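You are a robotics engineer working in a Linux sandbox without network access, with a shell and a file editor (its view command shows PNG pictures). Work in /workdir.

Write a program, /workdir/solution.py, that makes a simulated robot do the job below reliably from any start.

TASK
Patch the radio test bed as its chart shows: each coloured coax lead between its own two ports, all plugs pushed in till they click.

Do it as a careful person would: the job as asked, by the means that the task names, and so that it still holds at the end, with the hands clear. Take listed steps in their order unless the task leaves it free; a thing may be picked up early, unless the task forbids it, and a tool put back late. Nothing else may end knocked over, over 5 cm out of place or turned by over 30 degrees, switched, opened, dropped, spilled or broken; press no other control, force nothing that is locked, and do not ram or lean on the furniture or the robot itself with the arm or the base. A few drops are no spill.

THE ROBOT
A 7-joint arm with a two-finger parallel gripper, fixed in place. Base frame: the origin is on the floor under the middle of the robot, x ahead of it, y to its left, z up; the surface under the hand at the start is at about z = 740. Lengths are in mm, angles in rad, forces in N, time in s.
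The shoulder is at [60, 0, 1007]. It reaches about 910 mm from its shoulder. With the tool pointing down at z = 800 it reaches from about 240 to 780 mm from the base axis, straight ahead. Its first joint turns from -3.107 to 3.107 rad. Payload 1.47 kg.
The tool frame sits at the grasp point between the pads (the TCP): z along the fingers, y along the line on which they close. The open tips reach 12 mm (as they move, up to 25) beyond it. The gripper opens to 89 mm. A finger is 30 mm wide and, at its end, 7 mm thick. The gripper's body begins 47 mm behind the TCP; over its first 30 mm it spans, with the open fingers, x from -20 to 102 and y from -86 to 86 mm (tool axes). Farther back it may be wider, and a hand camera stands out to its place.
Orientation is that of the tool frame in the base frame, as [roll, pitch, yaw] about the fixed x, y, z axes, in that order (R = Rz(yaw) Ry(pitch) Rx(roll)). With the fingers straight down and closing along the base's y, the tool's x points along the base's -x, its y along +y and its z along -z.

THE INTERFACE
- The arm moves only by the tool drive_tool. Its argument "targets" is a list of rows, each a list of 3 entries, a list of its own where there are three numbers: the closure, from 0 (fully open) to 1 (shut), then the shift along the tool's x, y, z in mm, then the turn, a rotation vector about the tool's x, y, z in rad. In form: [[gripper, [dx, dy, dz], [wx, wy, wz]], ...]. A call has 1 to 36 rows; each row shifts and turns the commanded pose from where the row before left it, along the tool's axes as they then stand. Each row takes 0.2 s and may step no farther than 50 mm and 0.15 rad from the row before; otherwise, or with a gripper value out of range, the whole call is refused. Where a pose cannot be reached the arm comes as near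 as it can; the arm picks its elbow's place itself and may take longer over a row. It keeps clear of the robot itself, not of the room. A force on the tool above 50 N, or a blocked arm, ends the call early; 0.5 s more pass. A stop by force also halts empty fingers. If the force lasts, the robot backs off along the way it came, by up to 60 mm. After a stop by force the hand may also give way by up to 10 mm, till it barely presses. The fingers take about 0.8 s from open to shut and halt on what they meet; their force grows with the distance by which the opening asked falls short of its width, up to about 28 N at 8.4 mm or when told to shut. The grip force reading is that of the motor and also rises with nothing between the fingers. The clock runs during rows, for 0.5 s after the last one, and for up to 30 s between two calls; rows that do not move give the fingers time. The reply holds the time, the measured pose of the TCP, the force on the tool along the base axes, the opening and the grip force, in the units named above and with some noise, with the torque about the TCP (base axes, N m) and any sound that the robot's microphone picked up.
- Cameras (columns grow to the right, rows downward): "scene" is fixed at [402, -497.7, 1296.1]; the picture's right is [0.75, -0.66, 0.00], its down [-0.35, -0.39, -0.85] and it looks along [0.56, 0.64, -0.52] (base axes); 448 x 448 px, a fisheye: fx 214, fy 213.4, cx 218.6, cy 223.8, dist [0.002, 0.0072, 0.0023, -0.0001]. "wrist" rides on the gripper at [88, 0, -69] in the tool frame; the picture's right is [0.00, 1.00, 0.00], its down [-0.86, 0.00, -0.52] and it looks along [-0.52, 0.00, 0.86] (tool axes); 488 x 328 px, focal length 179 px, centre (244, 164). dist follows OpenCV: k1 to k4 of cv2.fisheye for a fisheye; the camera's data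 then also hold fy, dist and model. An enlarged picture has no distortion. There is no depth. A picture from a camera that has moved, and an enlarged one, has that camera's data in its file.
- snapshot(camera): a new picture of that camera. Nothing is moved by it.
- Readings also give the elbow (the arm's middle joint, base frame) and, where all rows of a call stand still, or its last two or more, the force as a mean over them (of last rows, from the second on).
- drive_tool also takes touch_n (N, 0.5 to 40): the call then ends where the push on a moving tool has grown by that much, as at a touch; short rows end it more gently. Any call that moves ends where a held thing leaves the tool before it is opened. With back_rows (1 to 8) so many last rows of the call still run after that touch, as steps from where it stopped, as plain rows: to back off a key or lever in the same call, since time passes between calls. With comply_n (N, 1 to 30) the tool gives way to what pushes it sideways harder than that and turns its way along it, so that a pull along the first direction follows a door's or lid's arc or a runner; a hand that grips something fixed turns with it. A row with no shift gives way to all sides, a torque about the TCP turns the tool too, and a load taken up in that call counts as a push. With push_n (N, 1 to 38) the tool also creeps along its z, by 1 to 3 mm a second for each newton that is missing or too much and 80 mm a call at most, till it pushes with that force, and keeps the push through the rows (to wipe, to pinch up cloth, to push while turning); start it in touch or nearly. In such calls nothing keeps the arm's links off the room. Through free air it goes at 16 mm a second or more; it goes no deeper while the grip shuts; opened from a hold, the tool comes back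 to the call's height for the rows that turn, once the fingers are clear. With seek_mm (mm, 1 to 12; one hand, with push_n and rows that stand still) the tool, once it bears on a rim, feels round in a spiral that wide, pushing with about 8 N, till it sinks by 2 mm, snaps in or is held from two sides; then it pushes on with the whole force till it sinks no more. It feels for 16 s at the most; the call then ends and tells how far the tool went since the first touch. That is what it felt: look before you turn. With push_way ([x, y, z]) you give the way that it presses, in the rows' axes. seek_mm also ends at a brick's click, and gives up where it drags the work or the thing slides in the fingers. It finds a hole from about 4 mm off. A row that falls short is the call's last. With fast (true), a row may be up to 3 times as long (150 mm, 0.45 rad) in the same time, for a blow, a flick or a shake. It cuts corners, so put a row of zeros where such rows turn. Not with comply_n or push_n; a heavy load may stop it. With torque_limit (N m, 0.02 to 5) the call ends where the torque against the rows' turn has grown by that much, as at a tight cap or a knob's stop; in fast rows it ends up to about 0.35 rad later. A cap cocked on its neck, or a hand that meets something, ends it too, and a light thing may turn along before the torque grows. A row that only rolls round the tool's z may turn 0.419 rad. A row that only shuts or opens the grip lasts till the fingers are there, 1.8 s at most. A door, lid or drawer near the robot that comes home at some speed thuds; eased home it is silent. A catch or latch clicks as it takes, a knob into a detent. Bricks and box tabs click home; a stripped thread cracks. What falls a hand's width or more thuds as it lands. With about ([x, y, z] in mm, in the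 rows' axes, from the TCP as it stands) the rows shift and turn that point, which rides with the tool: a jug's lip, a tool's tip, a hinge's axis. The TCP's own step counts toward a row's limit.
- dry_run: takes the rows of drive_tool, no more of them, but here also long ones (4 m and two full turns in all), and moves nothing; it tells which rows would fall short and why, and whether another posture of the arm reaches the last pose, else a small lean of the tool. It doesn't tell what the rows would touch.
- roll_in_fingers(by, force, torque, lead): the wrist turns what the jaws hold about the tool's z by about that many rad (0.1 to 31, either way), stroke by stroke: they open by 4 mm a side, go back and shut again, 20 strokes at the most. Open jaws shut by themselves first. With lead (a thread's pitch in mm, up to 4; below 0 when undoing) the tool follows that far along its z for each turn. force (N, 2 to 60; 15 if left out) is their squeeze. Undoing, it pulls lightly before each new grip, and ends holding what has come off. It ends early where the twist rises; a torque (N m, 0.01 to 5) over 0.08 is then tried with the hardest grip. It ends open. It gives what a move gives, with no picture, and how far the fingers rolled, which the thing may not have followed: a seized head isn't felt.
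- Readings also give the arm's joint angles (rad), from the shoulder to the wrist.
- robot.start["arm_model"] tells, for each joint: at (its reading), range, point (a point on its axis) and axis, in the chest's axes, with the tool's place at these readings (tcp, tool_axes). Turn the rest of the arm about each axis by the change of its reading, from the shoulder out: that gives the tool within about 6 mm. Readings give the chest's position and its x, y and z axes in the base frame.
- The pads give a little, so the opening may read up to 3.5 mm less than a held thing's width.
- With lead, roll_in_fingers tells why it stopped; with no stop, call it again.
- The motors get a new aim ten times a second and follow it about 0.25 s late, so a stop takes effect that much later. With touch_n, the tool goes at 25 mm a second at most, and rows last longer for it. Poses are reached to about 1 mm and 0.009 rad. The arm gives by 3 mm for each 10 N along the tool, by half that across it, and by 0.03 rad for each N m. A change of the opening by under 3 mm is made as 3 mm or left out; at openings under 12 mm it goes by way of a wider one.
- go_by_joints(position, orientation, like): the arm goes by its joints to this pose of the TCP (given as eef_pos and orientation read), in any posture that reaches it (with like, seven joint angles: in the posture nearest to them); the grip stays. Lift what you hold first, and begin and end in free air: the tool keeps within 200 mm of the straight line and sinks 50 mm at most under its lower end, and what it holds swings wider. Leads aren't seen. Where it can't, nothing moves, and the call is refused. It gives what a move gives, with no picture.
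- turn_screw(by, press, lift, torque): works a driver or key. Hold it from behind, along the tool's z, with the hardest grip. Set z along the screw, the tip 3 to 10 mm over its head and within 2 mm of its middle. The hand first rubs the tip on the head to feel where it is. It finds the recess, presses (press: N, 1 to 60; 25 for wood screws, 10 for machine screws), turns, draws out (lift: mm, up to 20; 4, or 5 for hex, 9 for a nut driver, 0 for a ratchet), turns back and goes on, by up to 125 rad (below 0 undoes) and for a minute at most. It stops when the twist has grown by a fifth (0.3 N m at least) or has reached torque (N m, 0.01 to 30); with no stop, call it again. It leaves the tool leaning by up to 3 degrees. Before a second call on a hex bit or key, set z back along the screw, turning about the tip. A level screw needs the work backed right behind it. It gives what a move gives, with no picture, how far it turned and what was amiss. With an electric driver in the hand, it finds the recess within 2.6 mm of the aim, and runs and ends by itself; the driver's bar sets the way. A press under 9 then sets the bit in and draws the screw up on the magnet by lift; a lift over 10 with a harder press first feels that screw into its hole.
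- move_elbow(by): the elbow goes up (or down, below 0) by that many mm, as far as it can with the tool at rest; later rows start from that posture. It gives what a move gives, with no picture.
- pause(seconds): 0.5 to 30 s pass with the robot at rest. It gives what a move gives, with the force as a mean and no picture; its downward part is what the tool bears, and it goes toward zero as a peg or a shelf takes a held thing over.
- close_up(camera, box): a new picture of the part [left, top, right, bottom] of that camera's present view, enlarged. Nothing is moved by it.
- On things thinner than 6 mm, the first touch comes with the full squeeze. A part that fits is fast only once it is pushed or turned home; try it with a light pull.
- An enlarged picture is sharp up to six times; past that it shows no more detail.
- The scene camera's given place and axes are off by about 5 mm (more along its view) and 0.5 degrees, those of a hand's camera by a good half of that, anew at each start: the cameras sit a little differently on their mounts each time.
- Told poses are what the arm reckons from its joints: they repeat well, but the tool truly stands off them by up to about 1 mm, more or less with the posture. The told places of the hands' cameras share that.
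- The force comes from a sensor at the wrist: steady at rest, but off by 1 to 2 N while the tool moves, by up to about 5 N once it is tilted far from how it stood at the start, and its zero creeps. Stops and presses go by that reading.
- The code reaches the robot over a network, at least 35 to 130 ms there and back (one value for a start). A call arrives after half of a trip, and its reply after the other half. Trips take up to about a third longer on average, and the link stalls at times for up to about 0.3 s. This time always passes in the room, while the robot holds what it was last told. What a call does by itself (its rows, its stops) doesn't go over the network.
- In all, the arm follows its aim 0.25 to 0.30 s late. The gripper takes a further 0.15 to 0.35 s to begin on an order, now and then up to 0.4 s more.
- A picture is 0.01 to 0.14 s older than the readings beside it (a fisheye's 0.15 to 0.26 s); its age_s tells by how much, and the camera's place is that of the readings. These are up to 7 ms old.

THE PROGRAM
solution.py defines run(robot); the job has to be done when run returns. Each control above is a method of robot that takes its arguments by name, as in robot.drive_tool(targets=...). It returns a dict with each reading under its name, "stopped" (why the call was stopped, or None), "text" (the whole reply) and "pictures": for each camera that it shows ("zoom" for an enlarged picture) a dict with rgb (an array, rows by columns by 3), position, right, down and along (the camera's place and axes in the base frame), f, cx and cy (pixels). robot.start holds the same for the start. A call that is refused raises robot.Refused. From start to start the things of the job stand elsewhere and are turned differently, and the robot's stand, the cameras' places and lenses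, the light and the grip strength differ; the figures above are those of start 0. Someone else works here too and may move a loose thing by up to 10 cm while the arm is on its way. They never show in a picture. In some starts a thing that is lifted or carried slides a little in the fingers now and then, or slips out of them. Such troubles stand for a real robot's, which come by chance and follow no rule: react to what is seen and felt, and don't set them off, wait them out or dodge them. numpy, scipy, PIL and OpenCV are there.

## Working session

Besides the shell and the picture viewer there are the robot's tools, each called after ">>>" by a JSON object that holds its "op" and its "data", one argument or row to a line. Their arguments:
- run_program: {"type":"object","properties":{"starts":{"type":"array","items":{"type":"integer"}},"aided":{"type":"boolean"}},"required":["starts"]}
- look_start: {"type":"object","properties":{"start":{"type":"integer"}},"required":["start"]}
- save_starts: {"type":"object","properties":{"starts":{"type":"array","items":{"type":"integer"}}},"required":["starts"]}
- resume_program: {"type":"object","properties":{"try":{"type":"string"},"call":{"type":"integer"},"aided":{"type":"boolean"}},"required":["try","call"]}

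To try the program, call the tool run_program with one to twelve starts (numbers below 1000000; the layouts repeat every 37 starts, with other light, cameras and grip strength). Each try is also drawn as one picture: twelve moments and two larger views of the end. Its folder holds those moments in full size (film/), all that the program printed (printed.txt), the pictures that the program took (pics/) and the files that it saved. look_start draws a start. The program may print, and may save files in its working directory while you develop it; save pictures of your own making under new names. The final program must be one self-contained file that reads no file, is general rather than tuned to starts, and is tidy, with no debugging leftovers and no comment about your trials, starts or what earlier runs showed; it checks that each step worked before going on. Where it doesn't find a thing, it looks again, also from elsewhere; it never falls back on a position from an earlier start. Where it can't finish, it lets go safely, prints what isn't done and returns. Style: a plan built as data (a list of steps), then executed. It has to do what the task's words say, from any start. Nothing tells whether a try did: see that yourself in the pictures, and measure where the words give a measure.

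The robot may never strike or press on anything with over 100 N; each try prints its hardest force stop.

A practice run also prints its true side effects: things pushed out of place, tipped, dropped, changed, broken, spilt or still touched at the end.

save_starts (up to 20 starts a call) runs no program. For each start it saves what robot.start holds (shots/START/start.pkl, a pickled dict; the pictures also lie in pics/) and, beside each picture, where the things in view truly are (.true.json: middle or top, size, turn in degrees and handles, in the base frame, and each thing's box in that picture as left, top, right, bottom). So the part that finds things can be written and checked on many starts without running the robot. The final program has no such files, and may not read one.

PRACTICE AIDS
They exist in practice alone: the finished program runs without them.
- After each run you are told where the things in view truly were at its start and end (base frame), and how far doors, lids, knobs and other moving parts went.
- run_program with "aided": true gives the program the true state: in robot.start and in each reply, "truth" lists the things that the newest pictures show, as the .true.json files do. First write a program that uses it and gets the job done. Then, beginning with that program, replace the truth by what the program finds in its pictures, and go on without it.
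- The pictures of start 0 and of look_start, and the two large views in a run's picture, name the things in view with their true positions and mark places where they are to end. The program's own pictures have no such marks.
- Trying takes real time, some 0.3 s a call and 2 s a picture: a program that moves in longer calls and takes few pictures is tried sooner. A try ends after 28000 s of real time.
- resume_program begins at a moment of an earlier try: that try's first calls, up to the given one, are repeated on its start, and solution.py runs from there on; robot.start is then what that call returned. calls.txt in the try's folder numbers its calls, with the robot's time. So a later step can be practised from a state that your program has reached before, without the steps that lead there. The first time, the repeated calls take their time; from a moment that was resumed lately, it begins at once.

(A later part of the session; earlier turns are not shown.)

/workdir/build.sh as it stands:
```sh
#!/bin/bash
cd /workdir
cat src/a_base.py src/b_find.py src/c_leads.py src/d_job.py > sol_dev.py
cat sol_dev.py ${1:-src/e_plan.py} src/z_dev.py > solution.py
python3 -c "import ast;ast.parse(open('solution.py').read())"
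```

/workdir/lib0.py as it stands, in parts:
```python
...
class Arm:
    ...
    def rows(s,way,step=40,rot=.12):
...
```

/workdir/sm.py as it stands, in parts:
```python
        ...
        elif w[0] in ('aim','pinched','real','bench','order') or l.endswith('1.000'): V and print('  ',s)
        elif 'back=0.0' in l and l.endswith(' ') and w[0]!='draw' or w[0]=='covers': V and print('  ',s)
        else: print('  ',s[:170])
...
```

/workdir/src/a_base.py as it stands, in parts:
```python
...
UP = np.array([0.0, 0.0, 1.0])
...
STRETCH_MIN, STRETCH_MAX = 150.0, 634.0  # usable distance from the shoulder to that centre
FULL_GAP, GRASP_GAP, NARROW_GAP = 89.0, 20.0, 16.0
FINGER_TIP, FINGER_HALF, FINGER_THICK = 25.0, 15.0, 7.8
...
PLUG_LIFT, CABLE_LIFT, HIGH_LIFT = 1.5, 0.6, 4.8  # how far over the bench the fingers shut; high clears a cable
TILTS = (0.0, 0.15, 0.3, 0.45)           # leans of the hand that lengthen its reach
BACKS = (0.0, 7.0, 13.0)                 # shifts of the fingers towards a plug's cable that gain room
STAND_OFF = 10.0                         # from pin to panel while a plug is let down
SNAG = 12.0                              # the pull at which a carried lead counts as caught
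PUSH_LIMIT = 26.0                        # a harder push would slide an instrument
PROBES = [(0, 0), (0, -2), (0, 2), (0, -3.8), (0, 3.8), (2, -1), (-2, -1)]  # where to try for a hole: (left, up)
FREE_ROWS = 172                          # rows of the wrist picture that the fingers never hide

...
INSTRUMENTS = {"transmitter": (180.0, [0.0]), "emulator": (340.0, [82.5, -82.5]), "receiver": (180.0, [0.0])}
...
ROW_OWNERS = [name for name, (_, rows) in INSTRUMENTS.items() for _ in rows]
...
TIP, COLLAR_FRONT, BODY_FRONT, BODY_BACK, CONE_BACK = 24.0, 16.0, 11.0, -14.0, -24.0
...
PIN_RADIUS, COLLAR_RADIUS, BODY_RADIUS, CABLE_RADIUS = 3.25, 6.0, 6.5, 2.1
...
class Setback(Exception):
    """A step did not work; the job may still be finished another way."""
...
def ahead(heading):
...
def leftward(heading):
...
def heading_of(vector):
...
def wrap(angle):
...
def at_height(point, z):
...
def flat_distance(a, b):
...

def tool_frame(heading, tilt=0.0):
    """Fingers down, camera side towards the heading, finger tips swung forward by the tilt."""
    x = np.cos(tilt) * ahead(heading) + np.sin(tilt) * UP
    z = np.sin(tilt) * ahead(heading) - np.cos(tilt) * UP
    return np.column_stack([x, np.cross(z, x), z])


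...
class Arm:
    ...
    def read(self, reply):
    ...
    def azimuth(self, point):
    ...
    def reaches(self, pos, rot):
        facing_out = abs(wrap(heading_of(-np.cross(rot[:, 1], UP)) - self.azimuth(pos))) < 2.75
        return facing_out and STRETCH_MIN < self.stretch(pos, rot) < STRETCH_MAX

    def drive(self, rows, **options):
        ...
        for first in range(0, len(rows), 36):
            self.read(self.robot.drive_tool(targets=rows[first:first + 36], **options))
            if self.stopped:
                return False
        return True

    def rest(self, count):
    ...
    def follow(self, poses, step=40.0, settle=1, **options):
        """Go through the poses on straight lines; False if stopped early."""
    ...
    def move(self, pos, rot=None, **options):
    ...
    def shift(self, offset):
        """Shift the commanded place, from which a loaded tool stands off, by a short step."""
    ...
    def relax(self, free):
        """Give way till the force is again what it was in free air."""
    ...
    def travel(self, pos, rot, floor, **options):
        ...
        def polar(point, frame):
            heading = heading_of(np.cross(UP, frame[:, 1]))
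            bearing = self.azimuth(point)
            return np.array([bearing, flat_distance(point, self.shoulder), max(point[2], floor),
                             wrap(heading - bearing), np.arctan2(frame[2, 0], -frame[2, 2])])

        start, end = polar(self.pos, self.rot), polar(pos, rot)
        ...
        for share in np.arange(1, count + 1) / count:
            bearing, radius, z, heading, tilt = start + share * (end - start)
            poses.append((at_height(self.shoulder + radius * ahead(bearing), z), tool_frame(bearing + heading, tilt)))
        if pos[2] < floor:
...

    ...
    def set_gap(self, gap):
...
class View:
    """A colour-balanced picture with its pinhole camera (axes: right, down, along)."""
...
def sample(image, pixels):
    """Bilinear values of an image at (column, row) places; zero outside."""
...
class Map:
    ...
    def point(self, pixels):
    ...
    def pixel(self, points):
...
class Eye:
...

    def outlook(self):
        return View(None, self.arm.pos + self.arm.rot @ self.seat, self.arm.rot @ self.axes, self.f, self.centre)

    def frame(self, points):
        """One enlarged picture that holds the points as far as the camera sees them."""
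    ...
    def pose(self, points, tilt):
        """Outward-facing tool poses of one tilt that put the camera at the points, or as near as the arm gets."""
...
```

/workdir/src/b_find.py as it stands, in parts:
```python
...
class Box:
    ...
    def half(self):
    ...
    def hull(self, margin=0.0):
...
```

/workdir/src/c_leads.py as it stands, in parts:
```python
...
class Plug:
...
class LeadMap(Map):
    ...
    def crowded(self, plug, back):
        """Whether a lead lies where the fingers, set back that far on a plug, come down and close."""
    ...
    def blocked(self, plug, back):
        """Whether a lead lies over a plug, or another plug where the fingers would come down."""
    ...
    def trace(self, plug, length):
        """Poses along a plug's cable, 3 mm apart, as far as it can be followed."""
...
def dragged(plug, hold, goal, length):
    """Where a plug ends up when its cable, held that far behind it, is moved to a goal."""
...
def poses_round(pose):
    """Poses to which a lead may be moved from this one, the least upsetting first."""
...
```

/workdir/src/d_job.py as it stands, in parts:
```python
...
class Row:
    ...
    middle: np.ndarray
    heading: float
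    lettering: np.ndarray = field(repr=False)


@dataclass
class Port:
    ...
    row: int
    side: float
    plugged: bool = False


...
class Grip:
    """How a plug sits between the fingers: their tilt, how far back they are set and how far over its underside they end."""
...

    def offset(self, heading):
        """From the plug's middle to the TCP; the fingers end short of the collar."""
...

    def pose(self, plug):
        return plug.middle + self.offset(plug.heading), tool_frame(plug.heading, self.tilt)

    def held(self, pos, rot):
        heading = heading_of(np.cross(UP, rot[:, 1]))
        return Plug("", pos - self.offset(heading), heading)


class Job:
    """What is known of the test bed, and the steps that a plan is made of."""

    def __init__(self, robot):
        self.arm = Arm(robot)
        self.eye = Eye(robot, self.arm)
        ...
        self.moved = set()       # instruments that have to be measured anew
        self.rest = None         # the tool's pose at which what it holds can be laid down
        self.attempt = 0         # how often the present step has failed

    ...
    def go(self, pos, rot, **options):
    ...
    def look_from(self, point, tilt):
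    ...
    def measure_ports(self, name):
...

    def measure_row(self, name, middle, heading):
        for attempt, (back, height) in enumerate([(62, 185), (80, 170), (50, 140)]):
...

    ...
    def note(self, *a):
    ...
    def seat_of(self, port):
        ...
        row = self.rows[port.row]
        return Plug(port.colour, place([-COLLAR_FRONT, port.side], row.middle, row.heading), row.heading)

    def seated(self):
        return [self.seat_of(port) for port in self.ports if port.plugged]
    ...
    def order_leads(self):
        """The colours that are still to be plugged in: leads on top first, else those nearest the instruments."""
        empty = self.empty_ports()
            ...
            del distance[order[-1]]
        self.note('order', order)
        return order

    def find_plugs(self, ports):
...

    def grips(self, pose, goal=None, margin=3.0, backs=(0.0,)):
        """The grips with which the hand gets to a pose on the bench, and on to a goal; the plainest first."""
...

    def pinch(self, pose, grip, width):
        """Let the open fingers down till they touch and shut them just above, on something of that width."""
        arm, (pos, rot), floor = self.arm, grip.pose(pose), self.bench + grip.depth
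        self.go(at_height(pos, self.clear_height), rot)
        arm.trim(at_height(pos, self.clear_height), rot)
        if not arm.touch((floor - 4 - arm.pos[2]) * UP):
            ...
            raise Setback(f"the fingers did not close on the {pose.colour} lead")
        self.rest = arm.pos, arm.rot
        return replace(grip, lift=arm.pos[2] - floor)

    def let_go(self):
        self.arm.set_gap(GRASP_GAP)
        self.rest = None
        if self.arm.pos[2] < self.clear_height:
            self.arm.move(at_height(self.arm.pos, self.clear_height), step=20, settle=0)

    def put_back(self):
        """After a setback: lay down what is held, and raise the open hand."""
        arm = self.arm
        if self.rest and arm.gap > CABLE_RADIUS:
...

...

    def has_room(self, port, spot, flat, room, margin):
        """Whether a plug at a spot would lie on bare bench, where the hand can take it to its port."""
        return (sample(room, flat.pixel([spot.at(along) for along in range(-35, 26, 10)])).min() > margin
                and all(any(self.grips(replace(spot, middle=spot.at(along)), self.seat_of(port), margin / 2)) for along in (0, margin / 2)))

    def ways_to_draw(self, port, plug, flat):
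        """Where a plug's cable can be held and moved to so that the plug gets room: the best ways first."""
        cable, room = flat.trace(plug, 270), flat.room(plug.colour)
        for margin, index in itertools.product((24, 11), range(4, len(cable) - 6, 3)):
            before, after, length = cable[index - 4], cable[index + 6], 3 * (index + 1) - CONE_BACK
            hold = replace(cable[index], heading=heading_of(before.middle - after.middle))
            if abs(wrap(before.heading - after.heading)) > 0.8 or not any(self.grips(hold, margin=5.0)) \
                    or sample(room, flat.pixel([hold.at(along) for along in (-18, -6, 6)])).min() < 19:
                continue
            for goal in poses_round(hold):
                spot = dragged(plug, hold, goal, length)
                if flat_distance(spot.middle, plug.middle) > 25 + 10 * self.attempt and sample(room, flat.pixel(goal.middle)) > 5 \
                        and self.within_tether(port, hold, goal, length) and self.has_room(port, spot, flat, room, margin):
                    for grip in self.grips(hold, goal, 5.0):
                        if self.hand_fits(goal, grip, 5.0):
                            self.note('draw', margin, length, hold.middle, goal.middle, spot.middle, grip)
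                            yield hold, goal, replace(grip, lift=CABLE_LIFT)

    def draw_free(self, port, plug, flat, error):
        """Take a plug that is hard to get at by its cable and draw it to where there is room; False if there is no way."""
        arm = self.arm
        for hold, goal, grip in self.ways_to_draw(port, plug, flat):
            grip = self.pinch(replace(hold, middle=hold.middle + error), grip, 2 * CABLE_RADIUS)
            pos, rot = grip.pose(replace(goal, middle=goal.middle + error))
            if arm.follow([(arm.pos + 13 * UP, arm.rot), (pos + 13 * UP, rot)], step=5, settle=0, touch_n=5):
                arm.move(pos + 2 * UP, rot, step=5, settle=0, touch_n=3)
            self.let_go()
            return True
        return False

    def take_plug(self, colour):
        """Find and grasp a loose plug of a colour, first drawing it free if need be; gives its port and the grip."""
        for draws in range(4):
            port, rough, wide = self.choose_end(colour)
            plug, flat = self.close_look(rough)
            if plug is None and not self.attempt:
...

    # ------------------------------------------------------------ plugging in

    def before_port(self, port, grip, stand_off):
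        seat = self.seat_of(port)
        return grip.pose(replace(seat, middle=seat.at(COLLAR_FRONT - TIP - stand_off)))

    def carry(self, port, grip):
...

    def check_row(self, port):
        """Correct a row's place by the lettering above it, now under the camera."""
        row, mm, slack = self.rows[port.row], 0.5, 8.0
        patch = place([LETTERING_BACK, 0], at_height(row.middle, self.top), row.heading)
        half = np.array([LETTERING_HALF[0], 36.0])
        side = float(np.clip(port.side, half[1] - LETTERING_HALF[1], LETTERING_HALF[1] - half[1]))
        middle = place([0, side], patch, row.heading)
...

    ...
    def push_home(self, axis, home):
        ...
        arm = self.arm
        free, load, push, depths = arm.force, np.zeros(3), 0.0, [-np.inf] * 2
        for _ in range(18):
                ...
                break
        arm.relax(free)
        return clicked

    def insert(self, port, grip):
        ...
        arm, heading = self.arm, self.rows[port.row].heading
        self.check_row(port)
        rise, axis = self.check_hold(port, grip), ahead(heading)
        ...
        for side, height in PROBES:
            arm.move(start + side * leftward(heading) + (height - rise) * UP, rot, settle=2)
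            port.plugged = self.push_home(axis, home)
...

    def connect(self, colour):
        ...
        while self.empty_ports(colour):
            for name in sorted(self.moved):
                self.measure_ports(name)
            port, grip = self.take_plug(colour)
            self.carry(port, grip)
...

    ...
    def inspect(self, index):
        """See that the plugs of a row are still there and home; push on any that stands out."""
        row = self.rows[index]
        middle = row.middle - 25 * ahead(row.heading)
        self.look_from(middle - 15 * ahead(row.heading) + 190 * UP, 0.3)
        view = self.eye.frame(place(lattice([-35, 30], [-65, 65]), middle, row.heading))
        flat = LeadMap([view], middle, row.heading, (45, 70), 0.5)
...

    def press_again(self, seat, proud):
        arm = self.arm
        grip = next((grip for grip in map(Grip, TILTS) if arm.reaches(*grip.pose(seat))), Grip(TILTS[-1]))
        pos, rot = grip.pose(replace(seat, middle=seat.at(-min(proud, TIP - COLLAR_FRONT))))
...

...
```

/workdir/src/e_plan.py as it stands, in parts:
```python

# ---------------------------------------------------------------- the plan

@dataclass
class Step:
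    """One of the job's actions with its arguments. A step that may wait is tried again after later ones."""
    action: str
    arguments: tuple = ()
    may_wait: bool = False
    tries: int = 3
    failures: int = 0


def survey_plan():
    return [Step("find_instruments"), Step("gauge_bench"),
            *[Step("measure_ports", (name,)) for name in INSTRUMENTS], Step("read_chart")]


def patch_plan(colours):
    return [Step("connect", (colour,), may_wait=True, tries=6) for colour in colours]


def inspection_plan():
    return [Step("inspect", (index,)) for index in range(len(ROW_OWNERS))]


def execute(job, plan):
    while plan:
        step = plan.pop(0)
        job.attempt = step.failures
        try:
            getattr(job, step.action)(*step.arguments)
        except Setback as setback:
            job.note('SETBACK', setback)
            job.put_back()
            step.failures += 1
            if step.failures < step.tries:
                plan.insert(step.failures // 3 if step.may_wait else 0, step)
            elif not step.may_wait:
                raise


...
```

```bash
cd /workdir && cp -r src src_v2 && python3 - <<'E'
import re
def sub(path, old, new, count=1):
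    s=open(path).read()
    assert s.count(old)>=1, (path, old)
    assert count!=1 or s.count(old)==1, (path, old, s.count(old))
    open(path,'w').write(s.replace(old,new))
A,C,D='src/a_base.py','src/c_leads.py','src/d_job.py'
sub(A,'FULL_GAP, GRASP_GAP, NARROW_GAP = 89.0, 20.0, 16.0','FULL_GAP, GRASP_GAP, NARROW_GAP, CABLE_GAP = 89.0, 20.0, 16.0, 13.0')
sub(A,'''TILTS = (0.0, 0.15, 0.3, 0.45)           # leans of the hand that lengthen its reach
BACKS = (0.0, 7.0, 13.0)                 # shifts of the fingers towards a plug's cable that gain room
''','''TILTS = (0.0, 0.15, 0.3, 0.45)           # leans of the hand that lengthen its reach
ROLLS = (0.0, 0.2, 0.4)                  # rolls of a held plug about its axis that lengthen it too
''')
sub(A,'PUSH_LIMIT = 26.0                        # a harder push would slide an instrument','PUSH_LIMIT = 31.0                        # a harder push would slide an instrument')
sub(A,'''def tool_frame(heading, tilt=0.0):
    """Fingers down, camera side towards the heading, finger tips swung forward by the tilt."""
    x = np.cos(tilt) * ahead(heading) + np.sin(tilt) * UP
    z = np.sin(tilt) * ahead(heading) - np.cos(tilt) * UP
    return np.column_stack([x, np.cross(z, x), z])
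''','''def upward(heading, roll):
    """The vertical, leant to the left of a heading by the roll."""
    return np.cos(roll) * UP + np.sin(roll) * leftward(heading)


def tool_frame(heading, tilt=0.0, roll=0.0):
    """Fingers down, camera side towards the heading, finger tips swung forward by the tilt."""
    x = np.cos(tilt) * ahead(heading) + np.sin(tilt) * upward(heading, roll)
    z = np.sin(tilt) * ahead(heading) - np.cos(tilt) * upward(heading, roll)
    return np.column_stack([x, np.cross(z, x), z])


def attitude(rot):
    """The heading, tilt and roll of a tool frame."""
    heading = heading_of(np.cross(UP, rot[:, 1]))
    return heading, np.arctan2(rot[:, 2] @ ahead(heading), rot[:, 0] @ ahead(heading)), np.arcsin(rot[2, 1])
''')
sub(A,"abs(wrap(heading_of(-np.cross(rot[:, 1], UP)) - self.azimuth(pos))) < 2.75","abs(wrap(attitude(rot)[0] - self.azimuth(pos))) < 2.75")
sub(A,'''            heading = heading_of(np.cross(UP, frame[:, 1]))
            bearing = self.azimuth(point)
            return np.array([bearing, flat_distance(point, self.shoulder), max(point[2], floor),
                             wrap(heading - bearing), np.arctan2(frame[2, 0], -frame[2, 2])])
''','''            bearing, (heading, *lean) = self.azimuth(point), attitude(frame)
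            return np.array([bearing, flat_distance(point, self.shoulder), max(point[2], floor), wrap(heading - bearing), *lean])
''')
sub(A,'''            bearing, radius, z, heading, tilt = start + share * (end - start)
            poses.append((at_height(self.shoulder + radius * ahead(bearing), z), tool_frame(bearing + heading, tilt)))''','''            bearing, radius, z, heading, *lean = start + share * (end - start)
            poses.append((at_height(self.shoulder + radius * ahead(bearing), z), tool_frame(bearing + heading, *lean)))''')
sub(A,'''    def outlook(self):
        return View(None, self.arm.pos + self.arm.rot @ self.seat, self.arm.rot @ self.axes, self.f, self.centre)
''','''    def outlook(self, pose=None):
        """The camera, without a picture, at a tool pose or the present one."""
        pos, rot = pose or (self.arm.pos, self.arm.rot)
        return View(None, pos + rot @ self.seat, rot @ self.axes, self.f, self.centre)
''')
sub(C,'''    heading: float

    def at(''','''    heading: float
    roll: float = 0.0

    def at(''')
s=open(D).read()
a=s.index('    def offset(self, heading):'); b=s.index('class Job:')
s=s[:a]+'''    def pose(self, plug):
        """The tool's pose round a plug; the fingers end short of the collar."""
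        front = FINGER_TIP * np.sin(self.tilt) + FINGER_HALF * np.cos(self.tilt)
        over = (self.depth + self.lift - BODY_RADIUS) * upward(plug.heading, plug.roll)
        return plug.at(9 + 6 * self.tilt - front - self.back) + over, tool_frame(plug.heading, self.tilt, plug.roll)


FIRM_GRIPS = [Grip(tilt) for tilt in TILTS[:-1]]
WEAK_GRIPS = [Grip(tilt, back) for back in (7.0, 13.0) for tilt in TILTS[:2]] + [Grip(TILTS[-1])]
CABLE_GRIPS = [Grip(tilt, lift=CABLE_LIFT) for tilt in TILTS]


'''+s[b:]
open(D,'w').write(s)
sub(D,'''        self.rest = None         # the tool's pose at which what it holds can be laid down
''','''        self.order = []          # the colours in the order in which they are to be plugged in
        self.misses = []         # places at which the fingers failed to get hold
        self.rest = None         # the tool's pose at which what it holds can be laid down
''')
s=open(D).read()
a=s.index('    def grips(self, pose, goal=None'); b=s.index('    def pinch(self')
s=s[:a]+'''    def gets_to(self, pose, grip):
        pos, rot = grip.pose(pose)
        return self.arm.reaches(pos, rot) and self.arm.reaches(at_height(pos, self.clear_height), rot)

    def rolled_seat(self, port, grip):
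        """A port's seat, rolled towards the robot as far as the arm needs to get there; None if it cannot."""
        seat = self.seat_of(port)
        side = np.sign(leftward(seat.heading) @ (self.arm.shoulder - seat.middle))
        return next((pose for pose in (replace(seat, roll=side * roll) for roll in ROLLS) if self.gets_to(pose, grip)), None)

    def usable(self, grips, pose, margin, port=None):
        """Those of the grips with which the hand gets to a pose on the bench, and on to a port."""
        return (grip for grip in grips if self.gets_to(pose, grip) and self.hand_fits(pose, grip, margin)
                and (port is None or self.rolled_seat(port, grip)))

    def missed(self, pose, grip):
        return sum(flat_distance(grip.pose(pose)[0], miss) < 6 for miss in self.misses)

'''+s[b:]
a=s.index('    def has_room(self'); b=s.index('    # ------------------------------------------------------------ plugging in')
s=s[:a]+'''    def has_room(self, port, spot, flat, room, margin):
        """Whether a plug at a spot would lie on bare bench, where the hand can take it firmly to its port."""
        return (sample(room, flat.pixel([spot.at(along) for along in range(-35, 26, 10)])).min() > margin
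                and all(any(self.usable(FIRM_GRIPS, replace(spot, middle=spot.at(along)), margin / 2, port))
                        for along in (0, margin / 2)))

    def ways_to_draw(self, port, plug, flat):
        """Where a plug's cable can be held and moved to so that the plug gets room: the best ways first."""
        cable, room = flat.trace(plug, 270), flat.room(plug.colour)
        passes = [(24, GRASP_GAP), (11, GRASP_GAP), (11, CABLE_GAP), (4, CABLE_GAP)]
        for (margin, gap), index in itertools.product(passes, range(4, len(cable) - 6, 3)):
            before, after, length = cable[index - 4], cable[index + 6], 3 * (index + 1) - CONE_BACK
            hold = replace(cable[index], heading=heading_of(before.middle - after.middle))
            if abs(wrap(before.heading - after.heading)) > 0.8 \\
                    or sample(room, flat.pixel([hold.at(along) for along in (-18, -6, 6)])).min() < gap / 2 + FINGER_THICK + 1:
                continue
            grips = [grip for grip in self.usable(CABLE_GRIPS, hold, 5.0) if not self.missed(hold, grip)]
            for goal in poses_round(hold) if grips else []:
                spot = dragged(plug, hold, goal, length)
                if flat_distance(spot.middle, plug.middle) > 25 + 5 * self.attempt and sample(room, flat.pixel(goal.middle)) > 5 \\
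                        and self.within_tether(port, hold, goal, length) and self.has_room(port, spot, flat, room, margin):
                    for grip in self.usable(grips, goal, 5.0):
                        self.note('draw', margin, gap, length, hold.middle, goal.middle, spot.middle, grip)
                        yield hold, goal, grip, gap

    def draw_free(self, port, plug, flat, error):
        """Take a plug that is hard to get at by its cable and draw it to where there is room; False if there is no way."""
        arm = self.arm
        for hold, goal, grip, gap in self.ways_to_draw(port, plug, flat):
            grip = self.pinch(replace(hold, middle=hold.middle + error), grip, gap, 2 * CABLE_RADIUS)
            pos, rot = grip.pose(replace(goal, middle=goal.middle + error))
            if arm.follow([(arm.pos + 13 * UP, arm.rot), (pos + 13 * UP, rot)], step=5, settle=0, touch_n=5):
                arm.move(pos + 2 * UP, rot, step=5, settle=0, touch_n=3)
            self.let_go()
            return True
        return False

    def take_plug(self, colour):
        """Find and grasp a loose plug of a colour, first drawing it free if need be; gives its port and the grip."""
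        for draws in range(4):
            port, rough, wide = self.choose_end(colour)
            plug, flat = self.close_look(rough)
            if plug is None and not self.attempt:
                raise Setback(f"the {colour} plug is no longer where it was seen")
            grips = sorted(self.usable(FIRM_GRIPS + WEAK_GRIPS, plug, 3.0, port) if plug else [],
                           key=lambda grip: self.missed(plug, grip) + 1.5 * flat.blocked(plug, grip.back))
            easy = [grip for grip in grips[:1] if grip in FIRM_GRIPS and not self.missed(plug, grip)
                    and not flat.blocked(plug, 0) and not (grip.tilt and flat.crowded(plug, 0))]
            self.note(port.name, colour, (plug or rough).middle, (plug or rough).heading, grips[:1], len(grips), 'crowded' * flat.crowded(plug or rough, grips[0].back if grips else 0) + 'hard' * (not easy))
            if easy or draws == 3 or not self.draw_free(port, rough, wide, (plug or rough).middle - rough.middle):
                break
        if not grips:
            raise Setback(f"the {colour} plug cannot be taken where it lies")
        grip, gap, room = grips[0], GRASP_GAP, wide.room(colour)
        spot = next((spot for spot in poses_round(plug) if self.within_tether(port, plug, spot)
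                     and self.has_room(port, spot, wide, room, 24) and any(self.usable([grip], spot, 12.0))), plug)
        if flat.crowded(plug, grip.back):
            grip, gap = replace(grip, lift=HIGH_LIFT), NARROW_GAP
        grip = self.pinch(plug, grip, gap, 2 * BODY_RADIUS)
        self.rest = grip.pose(spot)
        return port, grip

'''+s[b:]
open(D,'w').write(s)
sub(D,'''    def pinch(self, pose, grip, width):
        """Let the open fingers down till they touch and shut them just above, on something of that width."""
        arm, (pos, rot), floor = self.arm, grip.pose(pose), self.bench + grip.depth
        self.go(at_height(pos, self.clear_height), rot)
''','''    def pinch(self, pose, grip, gap, width):
        """Let the fingers down, open by a gap, till they touch, and shut them just above on something of that width."""
        arm, (pos, rot), floor = self.arm, grip.pose(pose), self.bench + grip.depth
        self.misses.append(pos)
        if gap < GRASP_GAP:
            arm.set_gap(gap)
        self.go(at_height(pos, self.clear_height), rot)
''')
sub(D,'''        self.rest = arm.pos, arm.rot
        return replace''','''        self.misses.pop()
        self.rest = arm.pos, arm.rot
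        return replace''')
sub(D,'''        self.arm.set_gap(GRASP_GAP)
        self.rest = None
        if self.arm.pos[2] < self.clear_height:
            self.arm.move(at_height(self.arm.pos, self.clear_height), step=20, settle=0)
''','''        arm, (heading, _, roll) = self.arm, attitude(self.arm.rot)
        arm.set_gap(GRASP_GAP)
        self.rest = None
        if arm.pos[2] < self.clear_height:
            free = arm.pos + min(20.0, self.clear_height - arm.pos[2]) * upward(heading, roll)
            arm.follow([(free, arm.rot), (at_height(free, self.clear_height), arm.rot)], step=20, settle=0)
''')
sub(D,'''        seat = self.seat_of(port)
        return grip.pose(replace(seat, middle=seat.at(COLLAR_FRONT - TIP - stand_off)))
''','''        seat = self.rolled_seat(port, grip) or replace(self.seat_of(port), roll=attitude(self.arm.rot)[2])
        return grip.pose(replace(seat, middle=seat.at(COLLAR_FRONT - TIP - stand_off)))
''')
E
grep -n "before_port\|grip.held\|\.grips(" src/d_job.py
```

```text
457:    def before_port(self, port, grip, stand_off):
464:        goal, rot = self.before_port(port, grip, STAND_OFF)
496:        plug = grip.held(self.arm.pos, self.arm.rot)
525:        if not arm.move(*self.before_port(port, grip, STAND_OFF), step=10, settle=0, touch_n=6):
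527:        (start, rot), (home, _) = self.before_port(port, grip, 3.0), grip.pose(self.seat_of(port))
```

```bash
cd /workdir && cat > ed.py <<'E'
def sub(path, old, new):
    s=open(path).read()
    assert s.count(old)==1, (path, old, s.count(old))
    open(path,'w').write(s.replace(old,new))
def between(path, a, b, new):
    s=open(path).read(); i=s.index(a); j=s.index(b,i) if b else len(s)
    open(path,'w').write(s[:i]+new+s[j:])
A,B,C,D,E='src/a_base.py','src/b_find.py','src/c_leads.py','src/d_job.py','src/e_plan.py'
E
python3 - <<'E'
from ed import *
sub(D,'''    side: float
    plugged''','''    side: float
    roll: float = 0.0
    plugged''')
sub(D,"row.middle, row.heading), row.heading)\n\n    def seated","row.middle, row.heading), row.heading, port.roll)\n\n    def seated")
sub(D,"seat = self.rolled_seat(port, grip) or replace(self.seat_of(port), roll=attitude(self.arm.rot)[2])","seat = self.seat_of(port)")
sub(D,'''        grip, gap, room = grips[0], GRASP_GAP, wide.room(colour)
''','''        grip, gap, room = grips[0], GRASP_GAP, wide.room(colour)
        port.roll = self.rolled_seat(port, grip).roll
''')
sub(D,'''        plug = grip.held(self.arm.pos, self.arm.rot)
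        view, outlook = self.eye.frame(plug.hull(6)), self.eye.outlook()
''','''        plug = Plug(port.colour, np.zeros(3), 0.0)
        pos, rot = grip.pose(plug)
        view = self.eye.frame(self.arm.pos + (plug.hull(6) - pos) @ rot @ self.arm.rot.T)
        outlook = self.eye.outlook((pos, rot))
''')
between(D,"        free, load, push, depths = arm.force","        arm.relax(free)",'''        free, load, pushes, depths = arm.force, np.zeros(3), [0.0] * 2, [-np.inf] * 2
        for _ in range(20):
            ease = np.clip(0.28 * (load + pushes[-1] * axis), -1.4, 1.4)
            arm.shift(np.clip((PUSH_LIMIT - pushes[-1]) / 2.4, 1.0, 2.6) * axis + ease)
            load, clicked = arm.force - free, "snap" in arm.heard or "click" in arm.heard
            pushes.append(-load @ axis)
            depths.append((arm.pos - home) @ axis)
            self.note('push', depths[-1] + 11, pushes[-1], load @ np.cross(UP, axis), load[2], arm.heard)
            on_rim = pushes[-1] > 12 and depths[-1] < -5 and depths[-1] - depths[-3] < 0.06 * (pushes[-1] - pushes[-3])
            if clicked or on_rim or pushes[-1] > PUSH_LIMIT - 1 or arm.stopped or depths[-1] > 6:
                break
''')
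sub(D,"arm.move(start + side * leftward(heading) + (height - rise) * UP, rot, settle=2)","arm.move(start - side * rot[:, 1] + (height - rise) * upward(heading, port.roll), rot, settle=2)")
sub(D,'''            for name in sorted(self.moved):
                self.measure_ports(name)
            port, grip''','''            self.measure_moved()
            port, grip''')
sub(D,'''    def measure_row(self''','''    def measure_moved(self):
        for name in sorted(self.moved):
            self.measure_ports(name)

    def measure_row(self''')
sub(D,'''        row = self.rows[index]
        middle = row.middle - 25 * ahead(row.heading)
        self.look_from(middle - 15 * ahead(row.heading) + 190 * UP, 0.3)
''','''        self.measure_moved()
        row = self.rows[index]
        self.look_from(row.middle - 40 * ahead(row.heading) + 190 * UP, 0.3)
        self.check_row(row, 0.0)
        middle = row.middle - 25 * ahead(row.heading)
''')
sub(D,'''    def check_row(self, port):
        """Correct a row's place by the lettering above it, now under the camera."""
        row, mm, slack = self.rows[port.row], 0.5, 8.0
''','''    def check_row(self, row, side):
        """Correct a row's place by the lettering above it, that far to the left of its middle."""
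        mm, slack = 0.5, 8.0
''')
sub(D,"np.clip(port.side, half[1]","np.clip(side, half[1]")
sub(D,"self.check_row(port)","self.check_row(self.rows[port.row], port.side)")
sub(D,"grip = next((grip for grip in map(Grip, TILTS) if arm.reaches(*grip.pose(seat))), Grip(TILTS[-1]))","grip = next((grip for grip in FIRM_GRIPS if self.gets_to(seat, grip)), WEAK_GRIPS[-1])")
sub(D,'''        """The colours that are still to be plugged in: leads on top first, else those nearest the instruments."""''','''        """Order the colours that are still to be plugged in: leads on top first, else those nearest the instruments."""''')
sub(D,'''        self.note('order', order)
        return order
''','''        self.note('order', order)
        self.order = order
''')
sub(D,'''    def put_back(self):
        """After a setback: lay down what is held, and raise the open hand."""
''','''    def put_back(self):
        """After a setback: lay down what is held, and raise the open hand."""
''')
open(E,'w').write('''

# ---------------------------------------------------------------- the plan

@dataclass
class Step:
    """One of the job's actions with its arguments. The plan goes on without a step that is not vital."""
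    action: str
    arguments: tuple = ()
    vital: bool = True
    tries: int = 3
    failures: int = 0


def survey_plan():
    return [Step("find_instruments"), Step("gauge_bench"),
            *[Step("measure_ports", (name,)) for name in INSTRUMENTS], Step("read_chart")]


def patch_plan(colours):
    return [*[Step("connect", (colour,), vital=False, tries=6) for colour in colours],
            *[Step("inspect", (index,), vital=False) for index in range(len(ROW_OWNERS))]]


def execute(job, plan):
    """Run the steps; one that fails is tried again, and after three failures behind the next one."""
    while plan:
        step = plan.pop(0)
        job.attempt = step.failures
        try:
            getattr(job, step.action)(*step.arguments)
        except Setback as setback:
            job.note('SETBACK', setback)
            job.put_back()
            step.failures += 1
            if step.failures < step.tries:
                plan.insert(step.failures // 3, step)
            elif step.vital:
                raise


def run(robot):
    job = Job(robot)
    try:
        execute(job, survey_plan())
        for _ in range(ROUNDS):
            if job.empty_ports():
                execute(job, [Step("order_leads")])
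                execute(job, patch_plan(job.order))
        execute(job, [Step("park")])
    except Setback as setback:
        print(f"Stopped: {setback}.")
    left = [f"the {port.colour} plug into {port.name}" for port in job.empty_ports()] if job.ports else ["all leads"]
    print(f"Not done: {', '.join(left)}." if left else "All leads are plugged in as the chart shows.")
''')
sub(A,"FREE_ROWS = 172 ","ROUNDS = 3                               # how often the leads that are left over are gone through\nFREE_ROWS = 172 ")
sub(A,'''            self.read(self.robot.drive_tool(targets=rows[first:first + 36], **options))
            if self.stopped:''','''            try:
                self.read(self.robot.drive_tool(targets=rows[first:first + 36], **options))
            except self.robot.Refused as refusal:
                self.stopped = str(refusal)
            if self.stopped:''')
E
./build.sh && python3 -c "import sol_dev" && sed -n '/def put_back/,/def within/p' src/d_job.py
```

```text
    def put_back(self):
        """After a setback: lay down what is held, and raise the open hand."""
        arm = self.arm
        if self.rest and arm.gap > CABLE_RADIUS:
            pos, rot = self.rest
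            try:
                self.go(at_height(pos, self.clear_height), rot, touch_n=SNAG)
            except Setback:
                pos, rot = at_height(arm.pos, pos[2]), arm.rot
            arm.move(pos, rot, step=10, settle=0, touch_n=4)
        self.let_go()

    def within_tether(self, port, start, goal, length=0.0):
```

```bash
cd /workdir && python3 - <<'E'
from ed import *
sub(E,'''    return [*[Step("connect", (colour,), vital=False, tries=6) for colour in colours],
            *[Step("inspect", (index,), vital=False) for index in range(len(ROW_OWNERS))]]
''','''    return [Step("connect", (colour,), vital=False, tries=6) for colour in colours]


def inspection_plan():
    return [Step("inspect", (index,), vital=False) for index in range(len(ROW_OWNERS))]
''')
sub(E,'''                execute(job, patch_plan(job.order))
''','''                execute(job, patch_plan(job.order))
                execute(job, inspection_plan())
''')
E
./build.sh && python3 -m pyflakes solution.py 2>/dev/null; sed -i "s/'back=0.0' in l and l.endswith(' ')/'back=0.0' in l and 'tilt=0.0' in l and l.endswith(' ')/" sm.py
```

```text
(no output)
```

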